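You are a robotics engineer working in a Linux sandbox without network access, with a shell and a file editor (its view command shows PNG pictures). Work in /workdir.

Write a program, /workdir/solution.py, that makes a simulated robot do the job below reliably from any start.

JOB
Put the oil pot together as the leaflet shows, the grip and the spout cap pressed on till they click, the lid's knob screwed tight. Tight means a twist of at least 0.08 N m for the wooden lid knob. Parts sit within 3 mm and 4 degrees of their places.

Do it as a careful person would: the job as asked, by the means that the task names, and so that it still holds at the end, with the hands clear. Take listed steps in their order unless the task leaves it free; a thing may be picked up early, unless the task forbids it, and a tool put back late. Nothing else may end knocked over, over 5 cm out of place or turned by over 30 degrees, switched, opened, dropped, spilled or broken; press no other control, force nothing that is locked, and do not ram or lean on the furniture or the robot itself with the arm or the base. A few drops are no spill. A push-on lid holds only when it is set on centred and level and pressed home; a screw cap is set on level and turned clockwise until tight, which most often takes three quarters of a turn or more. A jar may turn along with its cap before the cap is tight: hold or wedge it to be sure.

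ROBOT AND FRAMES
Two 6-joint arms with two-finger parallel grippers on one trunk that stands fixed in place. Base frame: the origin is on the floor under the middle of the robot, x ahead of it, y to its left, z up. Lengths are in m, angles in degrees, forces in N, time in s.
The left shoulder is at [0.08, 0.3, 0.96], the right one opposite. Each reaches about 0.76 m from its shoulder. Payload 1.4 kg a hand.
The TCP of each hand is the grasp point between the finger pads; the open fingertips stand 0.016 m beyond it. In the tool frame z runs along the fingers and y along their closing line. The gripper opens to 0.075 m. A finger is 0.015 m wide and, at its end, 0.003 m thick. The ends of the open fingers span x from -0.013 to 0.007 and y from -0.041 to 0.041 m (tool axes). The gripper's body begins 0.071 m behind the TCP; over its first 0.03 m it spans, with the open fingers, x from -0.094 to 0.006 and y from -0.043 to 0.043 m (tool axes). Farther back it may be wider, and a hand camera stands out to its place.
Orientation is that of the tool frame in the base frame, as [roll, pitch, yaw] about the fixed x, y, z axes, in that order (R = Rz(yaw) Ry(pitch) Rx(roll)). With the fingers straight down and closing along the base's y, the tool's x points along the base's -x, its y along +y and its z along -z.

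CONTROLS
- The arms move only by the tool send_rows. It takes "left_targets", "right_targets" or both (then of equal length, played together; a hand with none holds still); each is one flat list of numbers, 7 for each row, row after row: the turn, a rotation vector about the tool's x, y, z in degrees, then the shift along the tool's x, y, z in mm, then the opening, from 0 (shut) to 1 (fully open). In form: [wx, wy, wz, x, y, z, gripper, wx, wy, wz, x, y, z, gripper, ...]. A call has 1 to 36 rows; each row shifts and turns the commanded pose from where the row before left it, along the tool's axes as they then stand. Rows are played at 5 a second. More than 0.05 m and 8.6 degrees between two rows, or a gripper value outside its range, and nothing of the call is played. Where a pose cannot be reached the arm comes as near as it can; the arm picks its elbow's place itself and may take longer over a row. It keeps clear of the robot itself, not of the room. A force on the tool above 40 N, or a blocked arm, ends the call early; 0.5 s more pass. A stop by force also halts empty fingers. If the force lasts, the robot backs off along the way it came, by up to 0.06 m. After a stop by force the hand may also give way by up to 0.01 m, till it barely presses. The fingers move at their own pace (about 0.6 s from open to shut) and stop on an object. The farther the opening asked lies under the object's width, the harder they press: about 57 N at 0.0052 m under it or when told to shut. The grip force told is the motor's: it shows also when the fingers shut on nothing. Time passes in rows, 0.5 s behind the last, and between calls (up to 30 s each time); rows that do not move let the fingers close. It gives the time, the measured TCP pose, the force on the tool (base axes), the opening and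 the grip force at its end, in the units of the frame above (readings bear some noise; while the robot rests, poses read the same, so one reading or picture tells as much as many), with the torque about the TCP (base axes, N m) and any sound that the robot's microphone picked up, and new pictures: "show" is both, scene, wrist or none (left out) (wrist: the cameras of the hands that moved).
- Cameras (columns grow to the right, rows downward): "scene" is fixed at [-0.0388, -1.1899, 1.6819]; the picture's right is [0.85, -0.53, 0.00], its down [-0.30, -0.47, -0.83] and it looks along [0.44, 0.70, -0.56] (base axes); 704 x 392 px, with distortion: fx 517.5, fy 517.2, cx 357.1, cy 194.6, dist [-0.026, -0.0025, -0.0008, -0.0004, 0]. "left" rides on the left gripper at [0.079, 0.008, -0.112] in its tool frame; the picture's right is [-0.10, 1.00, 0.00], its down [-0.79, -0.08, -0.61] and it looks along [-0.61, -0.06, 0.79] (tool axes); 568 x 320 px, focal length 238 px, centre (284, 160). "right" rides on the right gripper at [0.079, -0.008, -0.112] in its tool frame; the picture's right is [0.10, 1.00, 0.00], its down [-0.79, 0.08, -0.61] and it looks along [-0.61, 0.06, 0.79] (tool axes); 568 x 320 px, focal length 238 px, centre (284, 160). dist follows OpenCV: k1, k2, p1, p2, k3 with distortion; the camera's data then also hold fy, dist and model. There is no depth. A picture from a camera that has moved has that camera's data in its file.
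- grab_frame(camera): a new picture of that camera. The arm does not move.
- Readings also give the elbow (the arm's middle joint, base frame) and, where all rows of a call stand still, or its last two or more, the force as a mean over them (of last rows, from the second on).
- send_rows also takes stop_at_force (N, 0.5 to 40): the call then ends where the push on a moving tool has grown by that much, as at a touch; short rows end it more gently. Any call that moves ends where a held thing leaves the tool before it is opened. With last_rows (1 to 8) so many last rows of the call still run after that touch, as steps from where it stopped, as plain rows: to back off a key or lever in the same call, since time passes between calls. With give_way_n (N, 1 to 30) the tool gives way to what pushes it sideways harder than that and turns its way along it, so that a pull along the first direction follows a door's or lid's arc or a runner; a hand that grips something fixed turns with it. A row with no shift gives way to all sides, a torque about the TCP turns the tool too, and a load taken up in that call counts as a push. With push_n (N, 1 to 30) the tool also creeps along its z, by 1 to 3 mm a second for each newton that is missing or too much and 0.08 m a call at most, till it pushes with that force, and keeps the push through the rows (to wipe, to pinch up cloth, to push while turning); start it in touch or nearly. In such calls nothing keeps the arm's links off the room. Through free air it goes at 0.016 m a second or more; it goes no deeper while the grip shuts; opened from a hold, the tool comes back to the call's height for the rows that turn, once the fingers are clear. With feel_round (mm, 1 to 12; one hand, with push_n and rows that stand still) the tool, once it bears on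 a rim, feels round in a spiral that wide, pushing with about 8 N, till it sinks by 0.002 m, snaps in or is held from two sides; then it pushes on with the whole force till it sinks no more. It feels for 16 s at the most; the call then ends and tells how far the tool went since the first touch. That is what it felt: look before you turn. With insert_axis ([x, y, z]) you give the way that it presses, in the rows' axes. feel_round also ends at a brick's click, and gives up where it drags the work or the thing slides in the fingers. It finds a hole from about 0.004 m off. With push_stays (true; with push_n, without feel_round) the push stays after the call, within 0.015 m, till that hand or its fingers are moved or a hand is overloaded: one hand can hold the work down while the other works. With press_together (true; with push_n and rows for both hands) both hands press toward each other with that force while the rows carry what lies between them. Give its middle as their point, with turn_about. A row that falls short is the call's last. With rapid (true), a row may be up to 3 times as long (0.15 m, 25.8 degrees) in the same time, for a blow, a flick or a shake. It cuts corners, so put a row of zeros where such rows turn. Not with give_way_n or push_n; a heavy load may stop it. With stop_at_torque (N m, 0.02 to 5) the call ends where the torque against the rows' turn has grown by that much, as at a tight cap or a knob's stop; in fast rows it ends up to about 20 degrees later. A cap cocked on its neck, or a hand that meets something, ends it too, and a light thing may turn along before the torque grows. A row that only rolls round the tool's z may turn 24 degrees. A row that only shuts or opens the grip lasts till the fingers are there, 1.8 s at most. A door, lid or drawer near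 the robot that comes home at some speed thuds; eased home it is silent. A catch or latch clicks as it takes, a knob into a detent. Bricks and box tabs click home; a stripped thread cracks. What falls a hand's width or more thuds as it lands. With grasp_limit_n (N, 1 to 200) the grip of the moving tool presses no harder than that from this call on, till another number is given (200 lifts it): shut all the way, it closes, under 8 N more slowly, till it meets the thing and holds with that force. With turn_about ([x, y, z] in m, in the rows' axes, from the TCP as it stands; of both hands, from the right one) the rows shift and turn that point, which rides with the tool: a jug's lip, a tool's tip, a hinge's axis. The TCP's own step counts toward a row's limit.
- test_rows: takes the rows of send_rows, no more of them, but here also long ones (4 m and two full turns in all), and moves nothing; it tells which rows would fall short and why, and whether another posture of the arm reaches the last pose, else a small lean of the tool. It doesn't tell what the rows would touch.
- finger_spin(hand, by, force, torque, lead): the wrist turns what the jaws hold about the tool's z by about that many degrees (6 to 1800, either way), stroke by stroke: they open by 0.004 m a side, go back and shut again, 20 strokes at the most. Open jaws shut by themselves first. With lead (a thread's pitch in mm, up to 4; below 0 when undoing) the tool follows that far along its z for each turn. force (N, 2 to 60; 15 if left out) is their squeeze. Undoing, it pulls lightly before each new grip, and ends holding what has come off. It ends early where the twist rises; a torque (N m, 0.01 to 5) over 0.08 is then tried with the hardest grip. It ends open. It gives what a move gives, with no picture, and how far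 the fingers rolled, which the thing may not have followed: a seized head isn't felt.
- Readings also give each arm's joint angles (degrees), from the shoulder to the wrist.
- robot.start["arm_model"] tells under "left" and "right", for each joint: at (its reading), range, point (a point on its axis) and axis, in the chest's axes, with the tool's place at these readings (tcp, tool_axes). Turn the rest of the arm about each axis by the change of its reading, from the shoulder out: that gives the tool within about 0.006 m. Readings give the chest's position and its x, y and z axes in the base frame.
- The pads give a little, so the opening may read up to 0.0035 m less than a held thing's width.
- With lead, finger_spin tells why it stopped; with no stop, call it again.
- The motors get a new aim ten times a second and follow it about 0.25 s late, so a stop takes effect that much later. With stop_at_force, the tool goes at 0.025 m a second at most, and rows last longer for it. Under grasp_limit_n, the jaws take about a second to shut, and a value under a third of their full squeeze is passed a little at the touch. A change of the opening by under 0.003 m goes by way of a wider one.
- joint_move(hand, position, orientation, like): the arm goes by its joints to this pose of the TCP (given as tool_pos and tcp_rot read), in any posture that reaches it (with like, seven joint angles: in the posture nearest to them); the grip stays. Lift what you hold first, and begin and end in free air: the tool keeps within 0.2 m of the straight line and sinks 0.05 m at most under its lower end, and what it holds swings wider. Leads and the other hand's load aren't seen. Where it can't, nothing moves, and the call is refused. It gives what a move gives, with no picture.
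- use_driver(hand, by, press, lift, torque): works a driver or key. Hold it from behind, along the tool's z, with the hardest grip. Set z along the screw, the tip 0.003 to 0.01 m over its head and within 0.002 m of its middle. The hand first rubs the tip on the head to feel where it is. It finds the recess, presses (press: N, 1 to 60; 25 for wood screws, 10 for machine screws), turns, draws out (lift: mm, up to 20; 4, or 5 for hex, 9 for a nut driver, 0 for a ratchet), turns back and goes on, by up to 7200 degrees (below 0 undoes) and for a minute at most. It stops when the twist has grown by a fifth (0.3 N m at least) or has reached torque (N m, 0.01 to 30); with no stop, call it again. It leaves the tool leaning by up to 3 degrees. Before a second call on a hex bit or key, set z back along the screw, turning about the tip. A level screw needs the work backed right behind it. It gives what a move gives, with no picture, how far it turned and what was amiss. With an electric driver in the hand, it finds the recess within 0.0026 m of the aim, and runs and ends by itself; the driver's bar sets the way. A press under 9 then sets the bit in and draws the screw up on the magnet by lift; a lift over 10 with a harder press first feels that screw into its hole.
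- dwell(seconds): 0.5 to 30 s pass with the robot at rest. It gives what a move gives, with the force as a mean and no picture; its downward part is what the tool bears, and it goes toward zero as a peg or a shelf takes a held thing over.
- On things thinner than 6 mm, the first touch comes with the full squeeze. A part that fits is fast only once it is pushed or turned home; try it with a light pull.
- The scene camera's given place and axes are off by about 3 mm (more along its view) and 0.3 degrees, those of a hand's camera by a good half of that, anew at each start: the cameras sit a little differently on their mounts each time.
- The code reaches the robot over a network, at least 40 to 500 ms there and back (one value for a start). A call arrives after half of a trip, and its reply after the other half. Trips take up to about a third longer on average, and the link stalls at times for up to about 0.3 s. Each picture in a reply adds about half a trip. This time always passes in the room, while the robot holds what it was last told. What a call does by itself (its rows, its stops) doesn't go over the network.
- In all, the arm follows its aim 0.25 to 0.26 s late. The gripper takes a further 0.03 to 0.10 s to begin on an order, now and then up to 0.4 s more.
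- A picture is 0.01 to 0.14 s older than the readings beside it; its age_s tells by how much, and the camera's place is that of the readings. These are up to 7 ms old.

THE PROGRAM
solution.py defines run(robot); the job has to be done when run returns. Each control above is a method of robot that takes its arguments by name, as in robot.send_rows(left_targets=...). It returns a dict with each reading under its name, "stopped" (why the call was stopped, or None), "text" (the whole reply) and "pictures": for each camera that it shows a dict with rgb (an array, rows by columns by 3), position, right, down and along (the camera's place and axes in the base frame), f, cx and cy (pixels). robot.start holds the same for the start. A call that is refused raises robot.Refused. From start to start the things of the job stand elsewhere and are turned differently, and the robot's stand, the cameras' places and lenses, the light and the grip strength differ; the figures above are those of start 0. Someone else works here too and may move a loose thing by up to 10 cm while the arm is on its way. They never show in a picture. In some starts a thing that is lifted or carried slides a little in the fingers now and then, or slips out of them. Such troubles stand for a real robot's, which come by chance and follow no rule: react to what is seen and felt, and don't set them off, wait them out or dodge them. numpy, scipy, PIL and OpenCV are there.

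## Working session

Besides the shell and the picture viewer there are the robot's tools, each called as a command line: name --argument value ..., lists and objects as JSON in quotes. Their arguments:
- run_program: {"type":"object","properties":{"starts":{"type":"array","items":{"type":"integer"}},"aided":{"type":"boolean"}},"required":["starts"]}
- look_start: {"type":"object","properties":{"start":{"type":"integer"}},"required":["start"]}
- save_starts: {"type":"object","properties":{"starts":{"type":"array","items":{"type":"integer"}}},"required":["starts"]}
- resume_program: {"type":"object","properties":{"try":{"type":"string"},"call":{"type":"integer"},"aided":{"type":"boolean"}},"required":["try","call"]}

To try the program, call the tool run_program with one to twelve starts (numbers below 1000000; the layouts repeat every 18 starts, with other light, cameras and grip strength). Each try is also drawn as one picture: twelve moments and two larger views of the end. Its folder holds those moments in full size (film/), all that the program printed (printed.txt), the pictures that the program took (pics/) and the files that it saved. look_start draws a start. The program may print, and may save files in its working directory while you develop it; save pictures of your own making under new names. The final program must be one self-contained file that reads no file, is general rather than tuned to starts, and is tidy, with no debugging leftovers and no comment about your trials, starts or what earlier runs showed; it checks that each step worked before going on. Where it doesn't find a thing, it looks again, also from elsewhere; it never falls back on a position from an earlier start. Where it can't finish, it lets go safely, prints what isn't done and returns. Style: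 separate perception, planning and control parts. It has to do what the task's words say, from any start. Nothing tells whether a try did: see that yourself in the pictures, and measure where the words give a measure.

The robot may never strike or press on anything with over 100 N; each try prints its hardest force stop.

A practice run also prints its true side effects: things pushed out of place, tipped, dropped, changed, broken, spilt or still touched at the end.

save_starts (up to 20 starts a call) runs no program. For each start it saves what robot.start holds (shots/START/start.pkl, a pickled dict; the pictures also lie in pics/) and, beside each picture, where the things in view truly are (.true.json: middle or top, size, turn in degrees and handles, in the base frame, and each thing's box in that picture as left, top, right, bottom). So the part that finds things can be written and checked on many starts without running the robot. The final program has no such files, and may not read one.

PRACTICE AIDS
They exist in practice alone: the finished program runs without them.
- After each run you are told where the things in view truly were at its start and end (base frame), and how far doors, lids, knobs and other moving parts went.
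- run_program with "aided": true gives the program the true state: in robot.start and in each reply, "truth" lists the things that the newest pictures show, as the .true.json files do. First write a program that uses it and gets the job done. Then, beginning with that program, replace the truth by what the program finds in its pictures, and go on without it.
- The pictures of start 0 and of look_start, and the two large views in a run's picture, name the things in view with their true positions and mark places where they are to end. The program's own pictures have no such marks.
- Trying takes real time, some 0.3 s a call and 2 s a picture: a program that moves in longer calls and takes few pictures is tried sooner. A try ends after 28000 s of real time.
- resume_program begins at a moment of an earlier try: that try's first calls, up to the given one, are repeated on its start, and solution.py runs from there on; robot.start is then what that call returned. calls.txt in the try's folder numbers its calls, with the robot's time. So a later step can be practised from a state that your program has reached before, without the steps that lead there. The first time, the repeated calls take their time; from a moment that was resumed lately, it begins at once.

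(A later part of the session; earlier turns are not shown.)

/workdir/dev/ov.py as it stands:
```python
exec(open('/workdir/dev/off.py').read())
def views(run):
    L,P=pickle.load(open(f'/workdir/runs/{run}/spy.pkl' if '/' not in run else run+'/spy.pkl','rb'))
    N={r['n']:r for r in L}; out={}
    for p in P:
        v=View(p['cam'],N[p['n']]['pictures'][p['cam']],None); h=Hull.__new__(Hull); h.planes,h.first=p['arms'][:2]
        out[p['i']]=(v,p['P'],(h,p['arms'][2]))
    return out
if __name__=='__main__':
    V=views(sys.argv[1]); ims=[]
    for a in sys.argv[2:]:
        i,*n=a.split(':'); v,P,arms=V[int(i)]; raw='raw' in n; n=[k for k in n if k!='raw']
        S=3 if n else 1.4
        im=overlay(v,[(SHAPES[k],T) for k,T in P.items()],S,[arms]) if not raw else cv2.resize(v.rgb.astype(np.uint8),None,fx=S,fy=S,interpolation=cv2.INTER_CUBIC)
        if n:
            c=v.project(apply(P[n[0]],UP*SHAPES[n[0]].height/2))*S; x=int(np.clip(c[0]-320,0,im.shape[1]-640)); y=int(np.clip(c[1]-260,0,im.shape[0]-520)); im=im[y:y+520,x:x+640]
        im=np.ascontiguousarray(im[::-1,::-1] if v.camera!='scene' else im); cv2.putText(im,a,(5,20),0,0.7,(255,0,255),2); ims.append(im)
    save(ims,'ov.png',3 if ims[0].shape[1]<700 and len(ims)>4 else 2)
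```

```bash
cd /workdir && grep -v TEXT runs/017_start3/trace.txt | cut -c1-260 | head -120
```

```text
[4 7s 5r]   travel left [370.2 412.9 989.1] q [-20.  15.  85.  72.  90.   0.] err [ 1.   2.2 -0.5  0.   0.   0.3]
[6 11s 8r]   travel left [385.  242.7 989.1] q [10. 15. 85. 72. 90.  0.] err [ 1.4 -1.7 -0.6  0.1 -0.1 -0.4]
[8 16s 12r]   travel left [335.8  68.6 989.1] q [39. 22. 75. 75. 89. -0.] err [-1.4 -2.7 -0.8  0.3  0.  -0.4]
[10 23s 17r]   travel left [285.6 382.1 999.1] q [-20.  -3. 103.  73.  90.   0.] err [-1.3  0.3  0.2  0.3 -0.3  0.2]
[11 26s 19r]   travel right [ 370.  -412.9  989.1] q [-20.  15.  85.  72.  90.   0.] err [ 1.9 -1.  -0.4 -0.2  0.1 -0. ]
[13 31s 22r]   travel right [ 384.9 -242.7  989.1] q [10. 16. 84. 72. 90. -0.] err [-0.4  1.3 -0.2 -0.   0.1  0.2]
[15 35s 26r]   travel right [335.7 -68.6 989.1] q [40. 22. 75. 75. 90. -0.] err [-0.5  1.   0.1 -0.   0.2  0.1]
[17 42s 31r]   travel right [ 285.5 -382.1  999.1] q [-20.  -3. 103.  73.  90.   0.] err [-1.9 -0.4  0.5 -0.2 -0.3 -0.1]
[17 42s 31r] look 0 scene 
[17 42s 33r]   search 0 cartridge True [(0.73, [376.0, -242.0], 0), (0.69, [368.0, -254.0], 13)] err[ 3.2 -1.4 -0. ] tilt 0.0/0
[17 42s 33r]   search 0 grip True [(0.86, [370.0, -35.0], 0), (0.86, [367.0, -52.0], 0)] err[ 4.4  1.3 -0. ] tilt 0.0/0
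[17 42s 34r]   search 0 knob True [(0.86, [376.0, -171.0], 0)] err[ 4.1  0.  -0. ] tilt 0.0/0
[17 42s 34r] look 1 left cart+.76/48/1.0/1.0/0 grip+.88/30/1.0/1.0/0 knob+.94/15/.9/.8/0
[17 42s 36r]   search 1 cup True [(0.93, [549.0, 182.0], 0)] err[-2.2  1.4  0. ] tilt 0.0/0
[17 42s 41r]   search 1 lid True [(1.0, [410.0, 352.0], 0), (0.95, [407.0, 352.0], 9)] err[0.3 2.1 0.3] tilt 0.0/0
[17 42s 41r] look 2 left cup+.93/126/1.0/1.0/2 lid+1.00/112/1.0/1.0/3 cup+.96/105/1.0/1.0/3 grip+1.00/68/1.0/1.0/0 lid+1.00/82/1.0/.9/1
[17 42s 42r]   search 2 pot True [(0.85, [517.0, -7.0], 0), (0.17, [560.0, -109.0], 0)] err[ 6.2 -4.1  0. ] tilt 0.0/0 yaw -71.0
[17 42s 43r]   search 2 cap True [(0.97, [401.0, 16.0], 0), (0.97, [400.0, 21.0], 0)] err[ 1.5  1.8 -0. ] tilt 0.0/0
[17 42s 44r] look 3 left pot+.88/104/1.0/.9/0 cap+1.00/34/1.0/1.0/0 pot+.93/99/1.0/.8/2 cup+.93/128/1.0/1.0/0 cart+.88/28/1.0/.6/1 grip+.98/55/1.0/1.0/0 knob+.80/16/1.0/.7/0 cap+1.00/28/.9/1.0/0
[17 42s 45r] look 4 right cart+.98/81/1.0/.7/3 knob+1.00/19/1.0/.1/1
[17 42s 45r]   search 4 strainer True [(1.0, [488.0, -326.0], 0), (1.0, [486.0, -331.0], 0)] err[-11.9 -12.5   0.3] tilt 0.0/0 yaw -78.0
[17 42s 46r] look 5 right stra+1.00/90/1.0/1.0/1 pot+.84/76/1.0/.7/2 cart+.99/86/1.0/1.0/1 stra+.94/94/1.0/1.0/1 grip+.91/63/1.0/1.0/0 knob+1.00/43/1.0/1.0/0 cap+1.00/18/.9/.5/0
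[17 42s 46r] look 6 right pot+.85/100/1.0/.6/4 cup+.80/65/1.0/1.0/2 grip+.95/61/1.0/1.0/1 cap+1.00/23/.9/.9/0
[17 42s 46r] look 0 scene pot+.72/18/1.0/.4/0 cart+.83/53/1.0/1.0/0 stra+.77/50/1.0/1.0/0 grip+.82/28/1.0/1.0/0 knob+.94/15/.9/.8/0 lid+.65/24/1.0/.5/0
[17 42s 47r]   lie cartridge True [170.   0.] err[ 0.1 -3.2 -0.5] tilt 1.5/0
[17 42s 47r]   lie grip True [168.   0.] err[ 0.1 -3.   0. ] tilt 0.2/0
[17 42s 47r]   lie knob True [71.  0.] err[-0.2 -3.2 -0. ] tilt 0.6/0
[17 42s 48r]   lie cup True [325.   0.] err[-0.3 -3.5  0.1] tilt 0.1/0
[17 42s 48r]   lie lid True [194.   0.] err[ 0.1 -3.8  0.3] tilt 0.1/0
[17 42s 54r]   turn pot True [93.3 12.6] err[ 0.5 -3.6 -0. ] tilt 0.0/0 yaw 1.0
[17 42s 54r]   lie cap True [85.  0.] err[ 0.3 -3.1 -0. ] tilt 0.0/0
[17 42s 56r]   turn strainer True [9.9 2.3] err[ 0.2 -3.3  0.3] tilt 0.0/0 yaw -0.0
[17 42s 56r] pot err[ 0.5 -3.6 -0. ] tilt 0.0/0 yaw 1.0
[17 42s 56r] cup err[-0.1 -3.6  0.1] tilt 0.1/0
[17 42s 56r] cartridge err[ 0.2 -3.1 -0.6] tilt 1.5/0
[17 42s 56r] strainer err[ 0.2 -3.3  0.3] tilt 0.0/0 yaw -0.0
[17 42s 56r] grip err[ 0.1 -3.  -0. ] tilt 0.2/0
[17 42s 56r] knob err[-0.2 -3.2 -0. ] tilt 0.6/0
[17 42s 56r] cap err[ 0.3 -3.1 -0. ] tilt 0.0/0
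[17 42s 56r] lid err[ 0.1 -3.8  0.3] tilt 0.1/0
[17 42s 56r] CHECKPOINT step 1
[18 62s 68r]   travel left [363.4 -30.8 920.2] q [47. 25. 87. 42. 87. -1.] err [-0.2 -1.1 -2.3  0.1  0.  -0.4]
[19 63s 70r] look 7 left pot+.89/214/1.0/1.0/4 cart+.91/78/1.0/1.0/3 stra+1.00/18/1.0/.1/0 grip+.99/102/1.0/1.0/1 knob+.91/42/1.0/1.0/0 cap+.95/21/.9/.3/0
[21 66s 73r] look 8 left pot+.87/193/1.0/1.0/1 cart+.94/64/1.0/.9/2 stra?1.00/9/1.0/.1/-1 grip+1.00/114/1.0/1.0/0 knob+1.00/50/1.0/1.0/0 cap+1.00/56/.9/1.0/0
[26 71s 79r]   sink 0.1 0.9,0.2,9.6 L4 F1 | -0.1,0.6,5.5 L4 F2 | 0.3,0.3,2.8 L4 F2 | 0.4,0.6,0.1 L4 F1
[26 71s 79r]   settle left [-0.4 -0.6 -0.1 -0.1  0.  -0. ]
[27 73s 82r]   fingers left 0.0 -> 27.0 33.9
[29 77s 88r] look 9 left pot+.88/214/1.0/1.0/0 cart+.93/80/1.0/1.0/1 stra?1.00/10/1.0/.0/-1 grip+.86/67/1.0/1.0/1 knob+1.00/46/1.0/1.0/0 cap+1.00/37/1.0/.7/0
[29 77s 88r] took grip left lean 26 err[ 0.  -3.8 -0.6] tilt 1.3/1
[30 82s 94r]   travel left [540.6  85.6 956. ] q [23. 47. 46. 61. 87. -2.] err [ 1.3  1.  -0.7  0.2  0.1  0. ]
[31 82s 97r] look 10 left pot+.97/239/.9/.7/1 cup+.99/69/.0/.0/1 stra+.56/22/.9/.7/1 grip+.97/77/1.0/1.0/2
[32 89s 106r]   travel right [ 423.2  -13.7 1004. ] q [37. 19. 81. 44. 88.  3.] err [ 0.6  2.9 -1.4  0.2 -0.3  0.3]
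[33 90s 108r] look 11 right pot+.97/152/1.0/.5/3 cup+.83/101/1.0/1.0/1 grip+.98/41/1.0/.6/1 lid+.85/69/1.0/1.0/3
[36 93s 113r]   settle left [ 0.8  0.1  1.8  0.  -0.2  0.1]
[37 94s 115r] look 12 left pot+.91/289/1.0/1.0/1 cup+.98/119/1.0/.1/1 stra+.56/19/.9/.3/0 grip+.99/77/1.0/1.0/0
[38 95s 117r] look 13 right pot+.93/145/1.0/.5/0 cup+.86/104/1.0/1.0/1 grip+.96/27/.9/.5/1 lid+.77/62/1.0/1.0/2
[40 97s 119r]   settle left [-0.1  0.1 -1.  -0.   0.1 -0. ]
[40 97s 119r] lined grip err[ 0.7 -3.4 -0.5] tilt 0.2/0 pot err[ 0.7 -3.6 -0.1] tilt 0.0/0 yaw 0.3 ['left', 'right']
[53 108s 134r]   sink 0.1 0.4,0.1,20.0 L2 F-1 | -0.2,-0.4,13.8 L2 F1 | 0.6,-0.1,9.7 L3 F0 | 0.4,-0.3,2.7 L1 F-0 | 0.3,-0.8,2.4 L3 F1 | 0.8,-1.4,1.6 L4 F2 | 0.6,0.4,0.3 L5 F1 | 0.7,0.7,0.1 L7 F3 | 0.6,0.6,0.1 L10 F5
[53 108s 134r]   press 
[55 110s 136r]   fingers left 37.8 -> 37.7 0.0
[57 113s 139r] look 14 left pot+.90/256/1.0/1.0/0 cup+.98/124/1.0/.3/1 stra?.30/7/.9/.3/-1 grip+.96/111/1.0/1.0/0
[58 114s 140r] look 15 right pot+.95/148/1.0/.5/0 cup+.91/110/1.0/1.0/1 grip+.96/27/.9/.3/0 lid+.85/66/1.0/1.0/3
[58 114s 140r] PUT grip pot [0.516, 0.001, 0.838] 71.0
[58 114s 140r]    SITS grip [-0.1 -0.2  0.2  0.1  0.2  0. ] TRUE[-0.2  0.3  0.4] t0
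[58 114s 140r] CHECKPOINT step 2
[59 120s 146r]   travel left [285.6 382.1 999.1] q [-21.  -4. 103.  73.  89.  -2.] err [-1.9  0.3 -0.8  0.1  0.   0.1]
[60 123s 148r]   travel right [398.2  10.2 920.1] q [ 42.  40.  63.  64.  81. -26.] err [-1.2  1.9 -0.7  0.1  0.2  0.4]
[61 124s 149r] look 16 right pot+.96/215/1.0/.8/2 cup?.01/1/.0/.1/-1 grip+.67/18/.8/.3/0 cap+1.00/45/1.0/1.0/2 lid?.00/0/.0/.1/-1
[63 128s 153r] look 17 right pot+.85/162/.9/.6/1 cap+1.00/60/1.0/1.0/0
[68 133s 157r]   sink 0.1 2.5,-1.0,9.1 L3 F2 | 0.6,-0.5,5.3 L4 F2 | 0.1,0.8,4.4 L5 F1 | -1.5,0.0,0.1 L3 F2
[69 133s 158r]   settle right [ 0.6  0.1  0.   0.1 -0.1 -0.1]
[70 136s 160r]   fingers right 0.0 -> 21.1 34.0
[72 140s 167r] look 18 right pot+.97/203/1.0/.8/1 cup-.00/0/.0/.4/-1 grip+.62/16/.9/.3/0 cap+.70/23/1.0/1.0/1 lid?.00/0/.0/.0/-1
[72 140s 167r] took cap right lean 15 err[-0.4 -2.5 -0.4] tilt 0.6/1
[73 144s 171r]   travel right [483.3 -90.6 924.5] q [26. 43. 57. 65. 87. -0.] err [-0.5  0.3 -1.7 -0.2  0.1 -0.1]
[74 144s 173r]   search 19 cup True [(0.94, [451.0, 194.0], 0), (0.94, [451.0, 189.0], 0)] err[-0.2 -5.4  0.1] tilt 0.1/0
[74 144s 173r] look 19 right pot+.91/166/1.0/.8/0 cup-.03/3/.2/.9/-1 grip?.17/3/.8/.2/-1 cap+.94/31/1.0/1.0/0 lid-.07/5/.2/.7/-1 cup+.96/158/1.0/1.0/3
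[75 152s 183r]   travel left [395.9  -5.8 984.1] q [ 41.   9. 101.  23.  88.  -0.] err [-2.2  0.2 -2.5  0.4  0.  -0.4]
[76 152s 185r] look 20 left pot+.92/170/.9/.5/2 cart+.83/77/1.0/1.0/1 stra+.60/31/.9/1.0/0 grip?.55/11/.0/.0/-1 knob+.82/27/1.0/.5/0 cap+.75/15/.9/.2/0
[81 157s 191r]   settle right [ 0.1 -0.2  0.3  0.1  0.1 -0.1]
[82 158s 192r] look 21 right pot+.92/166/1.0/.8/2 cup+.97/138/1.0/1.0/1 grip?.44/8/.7/.1/-1 cap+.79/27/1.0/1.0/0
[83 159s 195r] look 22 left pot+.92/162/.9/.5/0 cart+.82/78/1.0/1.0/0 stra+.64/28/.9/1.0/0 grip+.59/13/.0/.0/0 knob+.76/25/1.0/.5/0 cap+.76/13/1.0/.1/0
[83 159s 195r]   settle right [-0.3  0.6  0.4  0.1  0.1  0. ]
[83 159s 195r] lined cap err[-0.4 -2.7  0.8] tilt 0.2/0 pot err[ 0.6 -3.7 -0.2] tilt 0.1/0 yaw 0.3 ['right', 'left']
[90 165s 203r]   sink 0.6 1.3,0.8,13.6 L4 F2 | 0.0,0.1,8.4 L5 F-1 | -0.1,0.6,3.9 L5 F2 | -0.8,1.0,1.4 L4 F1 | -0.6,0.8,1.0 L6 F3 | -0.4,0.3,1.0 L8 F3 | -0.4,0.8,0.6 L10 F2
[92 167s 205r]   sink 0.6 0.1,0.3,0.6 L13 F6 | 0.4,0.0,0.6 L16 F8
[98 172s 213r]   press 0.0,-0.0,1.2 L11 F2 | -0.2,-0.2,0.4 L16 F2 | -0.1,-0.6,0.2 L21 F4 | -0.1,-0.8,-0.1 L25 F4 | 0.1,-1.1,-0.1 L30 F10 | -0.1,-1.3,-1.4 L36 F9
[100 174s 216r]   fingers right 31.8 -> 31.7 0.1
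[102 176s 218r] look 23 right pot+.90/162/1.0/.8/0 cup+.97/160/1.0/1.0/1 grip?.42/5/.8/.1/-1 cap+1.00/61/1.0/1.0/0
[103 178s 220r] look 24 left pot+.91/156/.9/.5/1 cart+.81/76/1.0/1.0/0 stra+.66/31/.9/1.0/0 grip+.59/13/.0/.0/0 knob+.88/29/1.0/.7/0 cap+.94/30/1.0/1.0/0
[103 178s 220r] PUT cap pot [0.516, 0.001, 0.838] 71.0
[103 178s 220r]    SITS cap [ 0.1  0.1 -0.1 -0.   0.2 -0. ] TRUE[-0.5 -0.9 -0.3] t0
[103 178s 220r] CHECKPOINT step 3
[103 178s 220r]   lie cup True [437.   0.] err[-0.2 -5.2  0.2] tilt 0.1/0
[104 184s 224r]   travel right [ 285.5 -382.1  999.1] q [-20.  -3. 103.  73.  89.   3.] err [-3.3  0.7 -1.2  0.1  0.2 -0.2]
[105 188s 227r]   travel left [444.5 243.9 920.1] q [  9.  10. 110.  30.  93.   7.] err [-0.5  3.  -0.2  0.  -0.   0.3]
[106 188s 229r] look 25 left pot+.94/137/.9/.7/1 cup+.97/155/1.0/.9/15 grip+.93/62/1.0/1.0/0 lid+1.00/41/.0/.0/0
[108 191s 231r] look 26 left pot+.91/122/1.0/.7/0 cup+.92/179/.9/1.0/1 grip+.95/55/1.0/1.0/0 lid+1.00/76/.0/.0/0
[113 196s 236r]   sink 0.5 -0.1,-0.2,8.1 L2 F2 | 0.7,-0.7,5.3 L3 F4 | 0.4,0.7,2.4 L3 F1 | 0.3,0.8,0.5 L3 F0
[113 196s 236r]   settle left [-0.3 -0.8 -0.5 -0.1 -0.1  0.1]
[114 198s 239r]   fingers left 0.0 -> 3.3 33.9
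[116 201s 243r] look 27 left pot+.92/94/1.0/.6/1 cup+.89/206/1.0/1.0/3 grip+1.00/17/1.0/.1/0 lid+1.00/72/.0/.0/1
[116 201s 243r] took cup left lean 30 err[ 0.1 -3.   0.1] tilt 1.9/2
[117 207s 250r]   travel left [521.6  43.4 981.4] q [30. 44. 46. 62. 97. 14.] err [ 0.6 -3.3  4.4 -0.7 -1.   0. ]
[118 208s 253r] look 28 left pot?.81/68/.6/.3/-1 cup+.90/203/1.0/1.0/1 stra+.86/30/1.0/.1/1 grip+.97/62/1.0/.7/0 cap+.93/38/1.0/1.0/0
[119 213s 259r]   travel right [ 442.9  -88.2 1008.7] q [ 25.  15.  86.  46.  76. -15.] err [-0.4  4.2 -1.8  0.1 -0.2  0.7]
[120 214s 261r] look 29 right pot+.98/109/.9/.6/5 cup+.85/144/1.0/1.0/2 cap+1.00/41/1.0/1.0/1
[123 217s 264r]   settle left [-0.5  0.4  0.9  0.1  0.2  0.1]
[124 217s 266r] look 30 left pot?.82/70/.6/.3/-1 cup+.90/205/1.0/1.0/1 stra+.85/29/1.0/.1/0 grip+.95/60/1.0/.7/0 cap+.96/53/1.0/1.0/0
[125 218s 268r] look 31 right pot+.98/104/.8/.6/3 cup+.91/167/1.0/1.0/2 cap+1.00/38/1.0/1.0/0
[125 218s 268r]   settle left [-0.3  0.2  1.  -0.   0.1  0.1]
[125 218s 268r] lined cup err[ 0.1 -3.3  0.6] tilt 0.2/0 pot err[ 1.1 -3.5 -0.3] tilt 0.1/0 yaw 0.4 ['left', 'right']
[145 235s 295r]   sink -0.2 0.1,-0.2,1.1 L-6 F0 | 0.2,-0.2,1.1 L-4 F1 | -0.1,-0.4,0.7 L-2 F-1 | -0.1,-0.4,0.5 L-1 F0 | 0.0,-0.4,0.4 L1 F2 | -0.0,-0.6,0.4 L3 F4 | -0.3,-1.2,0.2 L5 F5 | -0.2,-1.1,0.2 L7 F4 | -0.1,-1.1,-0.2 L10 F6
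[147 238s 299r]   fingers left 11.5 -> 11.1 0.0
[149 242s 302r] look 32 left pot+.68/19/.0/.0/0 cup+.95/146/1.0/.9/1 stra+.79/27/1.0/.1/1 grip+1.00/67/1.0/.7/0 cap+.98/45/1.0/1.0/1
[150 243s 303r] look 33 right pot+.54/30/.9/.3/1 cup+1.00/137/1.0/.9/15 cap+1.00/38/1.0/.8/2
[150 243s 303r] PUT cup pot [0.516, 0.001, 0.838] 71.0
[150 243s 303r]    SITS cup [-0.4  0.2  0.9 -0.3 -0.3  0. ] TRUE[-1.2 -0.7  0. ] t0
[150 243s 303r] CHECKPOINT step 4
```

```bash
cd /workdir && grep -v TEXT runs/017_start10/trace.txt | cut -c1-260 | head -90
```

```text
[4 8s 6r]   travel left [398.3 423.  989.1] q [-20.  22.  76.  74.  91.   0.] err [ 1.1  0.9 -0.6 -0.5  0.2  0.1]
[6 13s 9r]   travel left [414.6 237.4 989.1] q [10. 22. 75. 74. 90.  0.] err [ 0.3 -0.6 -0.3 -0.1  0.2 -0.1]
[8 18s 13r]   travel left [358.8  49.2 989.1] q [40. 30. 64. 78. 89. -0.] err [-0.  -1.3 -0.4  0.2  0.2  0.1]
[10 25s 18r]   travel left [285.6 382.  999.1] q [-20.  -3. 103.  73.  90.   0.] err [-1.6 -0.2 -0.3  0.  -0.3  0.2]
[11 28s 20r]   travel right [ 398.2 -423.2  989.1] q [-20.  23.  75.  75.  90.   0.] err [-0.  -1.   0.4 -0.1  0.  -0.1]
[13 33s 24r]   travel right [ 414.5 -237.6  989.1] q [10. 23. 75. 75. 90. -0.] err [-0.2  0.6  1.4 -0.1 -0.1  0.2]
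[15 38s 28r]   travel right [358.7 -49.4 989.1] q [39. 30. 63. 79. 89. -0.] err [-0.9  1.5 -1.7 -0.3 -0.2  0.3]
[17 45s 33r]   travel right [ 285.5 -382.2  999.1] q [-19.  -4. 104.  73.  90.   1.] err [-0.6 -2.8  0.3 -0.  -0.3 -0.2]
[17 45s 33r] look 0 scene 
[17 45s 34r]   search 0 pot False [(0.24, [568.0, -369.0], 0)] 
[17 45s 34r]   search 0 cup True [(0.89, [540.0, 202.0], 0), (0.89, [540.0, 208.0], 0)] err[ 6.2 16.4 -0. ] tilt 0.0/0
[17 45s 37r]   search 0 cartridge True [(0.98, [440.0, -458.0], 0), (0.93, [434.0, -454.0], 13)] err[5.3 6.6 1.2] tilt 13.5/13
[17 45s 38r]   search 0 grip True [(0.88, [546.0, -230.0], 0), (0.36, [664.0, -375.0], 0)] err[5.5 9.5 0. ] tilt 0.0/0
[17 45s 39r] look 1 left cup+.94/49/.9/1.0/1 cart+1.00/46/1.0/1.0/5 grip+1.00/16/.9/.7/0 cup+.57/73/1.0/1.0/10
[17 45s 43r]   search 1 lid True [(0.61, [517.0, 362.0], 0), (0.58, [517.0, 364.0], 9)] err[-5.8  3.5  7.5] tilt 8.4/9
[17 45s 44r] look 2 left lid+.60/53/1.0/1.0/5 cup+.95/104/.9/1.0/38 lid+.89/89/1.0/1.0/4
[17 45s 44r]   search 2 pot True [(0.76, [584.0, -70.0], 0), (0.76, [585.0, -77.0], 0)] err[12.8 -7.6 -0. ] tilt 0.1/0 yaw -100.0
[17 45s 46r]   search 2 cap True [(0.74, [394.0, -59.0], 0)] err[ 3.5 -0.1 -0.7] tilt 5.0/90
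[17 45s 46r] look 3 left pot+.80/82/1.0/.8/2 cap+.90/28/.9/1.0/4 pot+.86/76/.9/.9/2 cup+.77/95/1.0/1.0/8 grip+.89/34/.9/1.0/0 cap+.77/20/.9/1.0/2
[17 45s 47r] look 4 right pot+.85/29/.8/.2/1 cart+1.00/66/1.0/1.0/2 grip+1.00/61/.9/1.0/2
[17 45s 48r]   search 4 strainer True [(1.0, [561.0, -385.0], 0)] err[-2.5 -1.9  0.3] tilt 0.0/0 yaw -16.0
[17 45s 49r] look 5 right stra+1.00/53/1.0/.8/1 pot+.68/52/1.0/.2/2 cart+1.00/34/1.0/.5/1 stra+1.00/56/1.0/1.0/1 grip+.98/58/1.0/1.0/0 cap+.86/30/1.0/1.0/0
[17 45s 50r]   search 5 knob True [(0.86, [422.0, -216.0], 0), (0.86, [421.0, -214.0], 0)] err[ 0.8 -1.3  0. ] tilt 0.0/0
[17 45s 50r] look 6 right knob+.86/36/1.0/1.0/0 pot+.96/78/.8/.7/1 cup+.84/61/.9/.9/3 grip+.99/72/1.0/1.0/1 cap+.79/26/1.0/1.0/4
[17 45s 50r] look 0 scene pot?.50/4/.0/.0/-1 cup+.96/50/.9/1.0/0 cart+1.00/41/1.0/1.0/0 stra+.92/44/1.0/1.0/0 grip+1.00/20/.9/.8/0 cap+1.00/15/.9/1.0/0 lid-.33/15/1.0/1.0/-1
[17 45s 50r]   lie cup True [281.   0.] err[1.1 1.4 0.1] tilt 0.2/0
[17 45s 50r]   lie cartridge True [109.   0.] err[ 0.8 -1.6 -0.7] tilt 13.0/13
[17 45s 50r]   lie grip True [189.   0.] err[ 1.2 -0.8 -0. ] tilt 0.0/0
[17 45s 52r]   lie lid True [105.   0.] err[0.5 1.6 0.4] tilt 8.5/9
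[17 45s 57r]   turn pot True [98.9  9.8] err[ 1.7  0.2 -0. ] tilt 0.0/0 yaw -1.0
[17 45s 57r]   lie cap True [76.  0.] err[ 1.8  0.9 -1.5] tilt 11.8/90
[17 45s 58r]   turn strainer False [7.3 5.4] err[ 0.9 -0.5  0.4] tilt 0.1/0 yaw 2.0
[17 45s 59r]   lie knob False [38. 37.] err[ 2.9 -0.8  0.9] tilt 59.7/0
[17 45s 59r] pot err[ 1.1  0.1 -0. ] tilt 0.0/0 yaw -1.0
[17 45s 59r] cup err[0.3 1.5 0.1] tilt 0.2/0
[17 45s 59r] cartridge err[ 0.3 -1.1 -0.7] tilt 13.0/13
[17 45s 59r] strainer err[ 0.7 -0.5  0.4] tilt 0.1/0 yaw 2.0
[17 45s 59r] grip err[ 0.6 -0.3 -0. ] tilt 0.0/0
[17 45s 59r] knob err[ 2.9 -0.8  0.9] tilt 59.7/0
[17 45s 59r] cap err[ 1.5  0.9 -1.5] tilt 11.8/90
[17 45s 59r] lid err[-0.   1.5  0.4] tilt 8.5/9
[17 45s 59r] CHECKPOINT step 1
[18 64s 70r]   travel right [ 535.1 -241.3  918.9] q [  8.  20. 104.  12.  94.   4.] err [ 0.4  2.7 -0.8 -0.2 -0.2 -0.1]
[19 65s 72r] look 7 right pot+.95/154/1.0/.8/1 stra+1.00/18/1.0/.1/3 grip+.84/58/1.0/.5/1
[21 68s 76r] look 8 right pot+.86/165/1.0/.7/1 stra+.86/32/1.0/.6/1 grip+.90/98/1.0/1.0/0
[27 75s 81r]   sink 0.1 -0.0,0.0,8.3 L2 F1 | -0.0,-0.0,3.6 L2 F1 | 0.2,0.7,2.6 L3 F1 | 0.8,-0.0,0.9 L3 F1 | 0.7,0.9,0.1 L3 F2
[27 75s 81r]   settle right [-0.7 -0.9 -0.1 -0.1  0.1 -0.2]
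[28 77s 83r]   fingers right 0.0 -> 27.0 32.5
[30 81s 90r] look 9 right pot+.94/163/.9/.9/1 stra+1.00/27/1.0/.3/0 grip+.86/81/.9/1.0/5
[30 81s 90r] took grip right lean 47 err[ 1.5 -0.4 -0.2] tilt 3.2/1
[31 86s 96r]   travel right [550.3  25.1 954.9] q [ 37.  44.  58.  35. 107.  17.] err [ 1.   0.6 -1.5  0.1 -0.1 -0.1]
[32 87s 98r] look 10 right pot+1.00/140/.8/.1/3 cup+.85/99/1.0/.4/12 grip+.79/75/1.0/1.0/0
[33 92s 103r]   travel left [433.1 150.6 977.8] q [ 17.   2. 110.  26.  72. -21.] err [-0.9 -1.1 -2.6  0.   0.1 -0.4]
[34 93s 106r] look 11 left pot+.73/102/1.0/1.0/2 cup+1.00/92/1.0/.1/1 grip+.85/33/1.0/.7/2 knob+.70/21/.9/1.0/2 cap+.88/30/1.0/1.0/2
[38 98s 111r]   settle right [-0.3 -0.   2.3  0.  -0.1 -0.1]
[39 99s 114r] look 12 right pot+.93/224/1.0/.5/2 cup+.81/134/1.0/.7/3 grip+.79/84/1.0/1.0/9
[40 100s 116r] look 13 left pot+.77/92/1.0/.8/1 cup+1.00/92/1.0/.1/1 grip+.89/33/1.0/.6/0 knob+.71/20/.9/1.0/1 cap+.91/31/.9/1.0/0
[48 107s 124r]   settle right [-0.5 -1.2 -2.8 -0.3  0.4 -0.1]
[48 107s 124r] lined grip err[1.2 1.6 0.4] tilt 0.4/1 pot err[-0.1  0.9  0. ] tilt 0.1/0 yaw 0.5 ['right', 'left']
[60 118s 139r]   sink 1.5 0.2,0.4,26.3 L5 F2 | 0.3,0.1,20.6 L5 F1 | 0.4,0.5,13.1 L3 F2 | 0.5,0.2,6.0 L2 F-0 | 0.6,0.0,4.9 L4 F1 | 0.6,0.0,3.3 L5 F2 | 0.9,-0.3,1.4 L5 F2 | 0.8,-0.1,1.0 L7 F2 | 0.5,0.9,1.5 L10 F1
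[63 121s 142r]   sink -0.7 1.1,-0.3,-0.6 L11 F2 | 0.7,0.2,-0.9 L14 F6 | 1.4,-0.4,-0.7 L17 F5
[63 121s 142r]   press 
[65 123s 144r]   fingers right 37.8 -> 37.6 0.0
[67 126s 147r] look 14 right pot+.88/218/.9/.5/0 cup+.77/144/.9/.7/1 grip+.96/125/1.0/1.0/0
[68 127s 149r] look 15 left pot+.75/73/1.0/.7/1 cup+1.00/92/1.0/.1/1 grip+.96/51/1.0/1.0/0 knob+.68/13/.9/.7/0 cap+.79/27/1.0/1.0/1
[68 127s 149r] PUT grip pot [0.578, -0.061, 0.838] 101.0
[68 127s 149r]    SITS grip [ 0.  -0.5  0.3  0.4  0.1 -0. ] TRUE[-0.4 -0.1  0.4] t0
[68 127s 149r] CHECKPOINT step 2
[69 132s 153r]   travel left [285.6 382.  999.1] q [-18.  -3. 104.  74.  91.  -1.] err [ 0.   1.2  1.2  0.4 -0.2  0.5]
[70 137s 156r]   travel right [386.1 -70.  918.5] q [ 32.   6. 120.  14.  83.  -1.] err [-0.7 -0.4  2.1  0.1 -0.3  0.2]
[71 138s 158r] look 16 right pot+.80/152/1.0/1.0/1 cup+.90/80/.9/.8/0 grip+.90/35/1.0/.6/0
[71 138s 158r] SETBACK <run_path>.Setback: the cap is not where it was
[71 138s 158r]   backoff left [285.6 381.1 998.2]
[71 138s 158r]   backoff right [386.8 -70.1 916.6]
[71 138s 158r] CHECKPOINT rec
[72 140s 159r]   travel right [386.  -69.9 918.5] q [ 32.   6. 120.  14.  83.  -1.] err [ 0.7  0.7  1.7  0.2 -0.2  0.2]
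[73 141s 161r] look 17 right pot+.80/148/1.0/1.0/1 cup+.92/80/.9/.8/0 grip+.85/34/1.0/.7/0 cap?.78/7/.0/.0/-1
[73 141s 161r] SETBACK <run_path>.Setback: the cap is not where it was
[73 141s 161r]   backoff left [285.7 381.1 998.2]
[73 141s 161r]   backoff right [385.4 -70.9 916.7]
[73 141s 161r] CHECKPOINT rec
[73 141s 161r] SEEK cap
[74 144s 163r]   travel right [384.9 -68.6 857.6] q [ 35.  27. 100.  37.  88.  -2.] err [ 0.3  0.4 -0.8 -0.2 -0.1  0.2]
[75 145s 165r] look 18 right pot+.58/54/.8/.2/1 cup+1.00/21/1.0/.1/1 grip+1.00/33/.9/.5/0 knob+.62/18/1.0/.1/4 cap+.66/33/.9/1.0/4
[75 145s 165r] found cap err[ 1.4  0.9 -1.2] tilt 13.8/90
[76 149s 167r]   travel right [385.2 -69.3 918.4] q [ 33.   6. 121.  14.  88.  11.] err [ 1.2 -2.   1.   0.1 -0.3 -0.4]
[77 150s 169r] look 19 right pot+.74/115/1.0/.9/1 cup+.87/115/.9/1.0/1 grip+.89/50/1.0/1.0/0
[77 150s 169r] SETBACK <run_path>.Setback: the cap is not where it was
[77 150s 169r]   backoff left [285.6 381.  998.5]
[77 150s 169r]   backoff right [383.8 -67.2 917.4]
```

```bash
cd /workdir && export OMP_NUM_THREADS=1 && python dev/ov.py 017_start10 3:cap 3:cap:raw 6:cap:raw 16 18:cap 18:cap:raw
```

```text
(no output)
```

View /workdir/pics/ov.png

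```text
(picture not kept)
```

```bash
cd /workdir && grep -v TEXT runs/017_start3/trace.txt | cut -c1-260 | sed -n '140,175p'
```

```text
[188 300s 378r]   fingers right 59.8 -> 59.8 0.0
[190 304s 381r] look 41 right cup+.97/176/1.0/.6/2 cart+.84/76/.8/.6/2 lid+.83/83/1.0/1.0/4
[191 305s 383r] look 42 left pot?.16/5/1.0/.3/-1 cup+1.00/154/1.0/.6/3 stra+.53/27/.9/1.0/1 grip+.82/40/1.0/.7/0 cap+1.00/37/1.0/1.0/5
[191 305s 383r] PUT cartridge pot [0.516, 0.001, 0.838] 71.0
[191 305s 383r]    SITS cartridge [ 0.8 -0.4 -1.  -0.6 -0.3  0. ] TRUE[-0.3 -0.4  0. ] t0
[191 305s 383r] CHECKPOINT step 5
[192 312s 389r]   travel left [285.6 382.1 999.1] q [-20.  -4. 103.  73.  90.  -1.] err [-1.   1.2  1.5 -0.3 -0.5 -0.3]
[193 316s 393r]   travel right [ 543.6 -342.5  918.9] q [ -4.  21. 103.  12.  94.   8.] err [ 0.5 -0.2  1.3 -0.1 -0.7 -0.3]
[194 317s 395r] look 43 right 
[194 317s 395r] SETBACK <run_path>.Setback: the strainer is not where it was
[194 317s 395r]   backoff left [286.6 381.  997.7]
[194 317s 395r]   backoff right [ 543.1 -342.2  917.5]
[194 317s 395r] CHECKPOINT rec
[195 318s 396r]   travel right [ 543.6 -342.5  918.9] q [ -4.  21. 103.  12.  94.   8.] err [ 0.4 -0.8  1.5 -0.1 -0.7 -0.4]
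[196 319s 398r] look 44 right 
[196 319s 398r] SETBACK <run_path>.Setback: the strainer is not where it was
[196 319s 398r]   backoff left [286.7 381.  997.8]
[196 319s 398r]   backoff right [ 543.2 -341.7  917.4]
[196 319s 398r] CHECKPOINT rec
[196 319s 398r] SEEK strainer
[197 322s 400r]   travel right [ 474.7 -329.9  865.6] q [-5. 28. 94. 40. 89.  3.] err [ 0.4  0.5 -2.9  0.2  0.1  0.1]
[198 323s 401r] look 45 right pot+.64/16/.0/.0/1 stra+1.00/163/1.0/1.0/3
[198 323s 401r] found strainer err[ 0.5 -3.2  0.3] tilt 0.1/0 yaw 0.5
[199 326s 404r]   travel right [ 543.6 -342.4  918.9] q [ -4.  21. 103.  12.  94.   8.] err [ 0.1  2.   1.4 -0.1 -0.6  0.2]
[200 327s 405r] look 46 right 
[200 327s 405r] SETBACK <run_path>.Setback: the strainer is not where it was
[200 327s 405r]   backoff left [286.7 381.  998. ]
[200 327s 405r]   backoff right [ 543.5 -344.4  917.5]
[200 327s 405r] CHECKPOINT rec
[201 328s 407r]   travel right [ 543.6 -342.4  918.9] q [ -4.  21. 103.  12.  94.   8.] err [ 0.2  2.   1.4 -0.1 -0.6  0.2]
[202 329s 409r] look 47 right 
[202 329s 409r] SETBACK <run_path>.Setback: the strainer is not where it was
[202 329s 409r]   backoff left [286.8 381.  998.1]
[202 329s 409r]   backoff right [ 543.4 -344.4  917.5]
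[202 329s 409r] CHECKPOINT rec
[202 329s 409r] SEEK strainer
```

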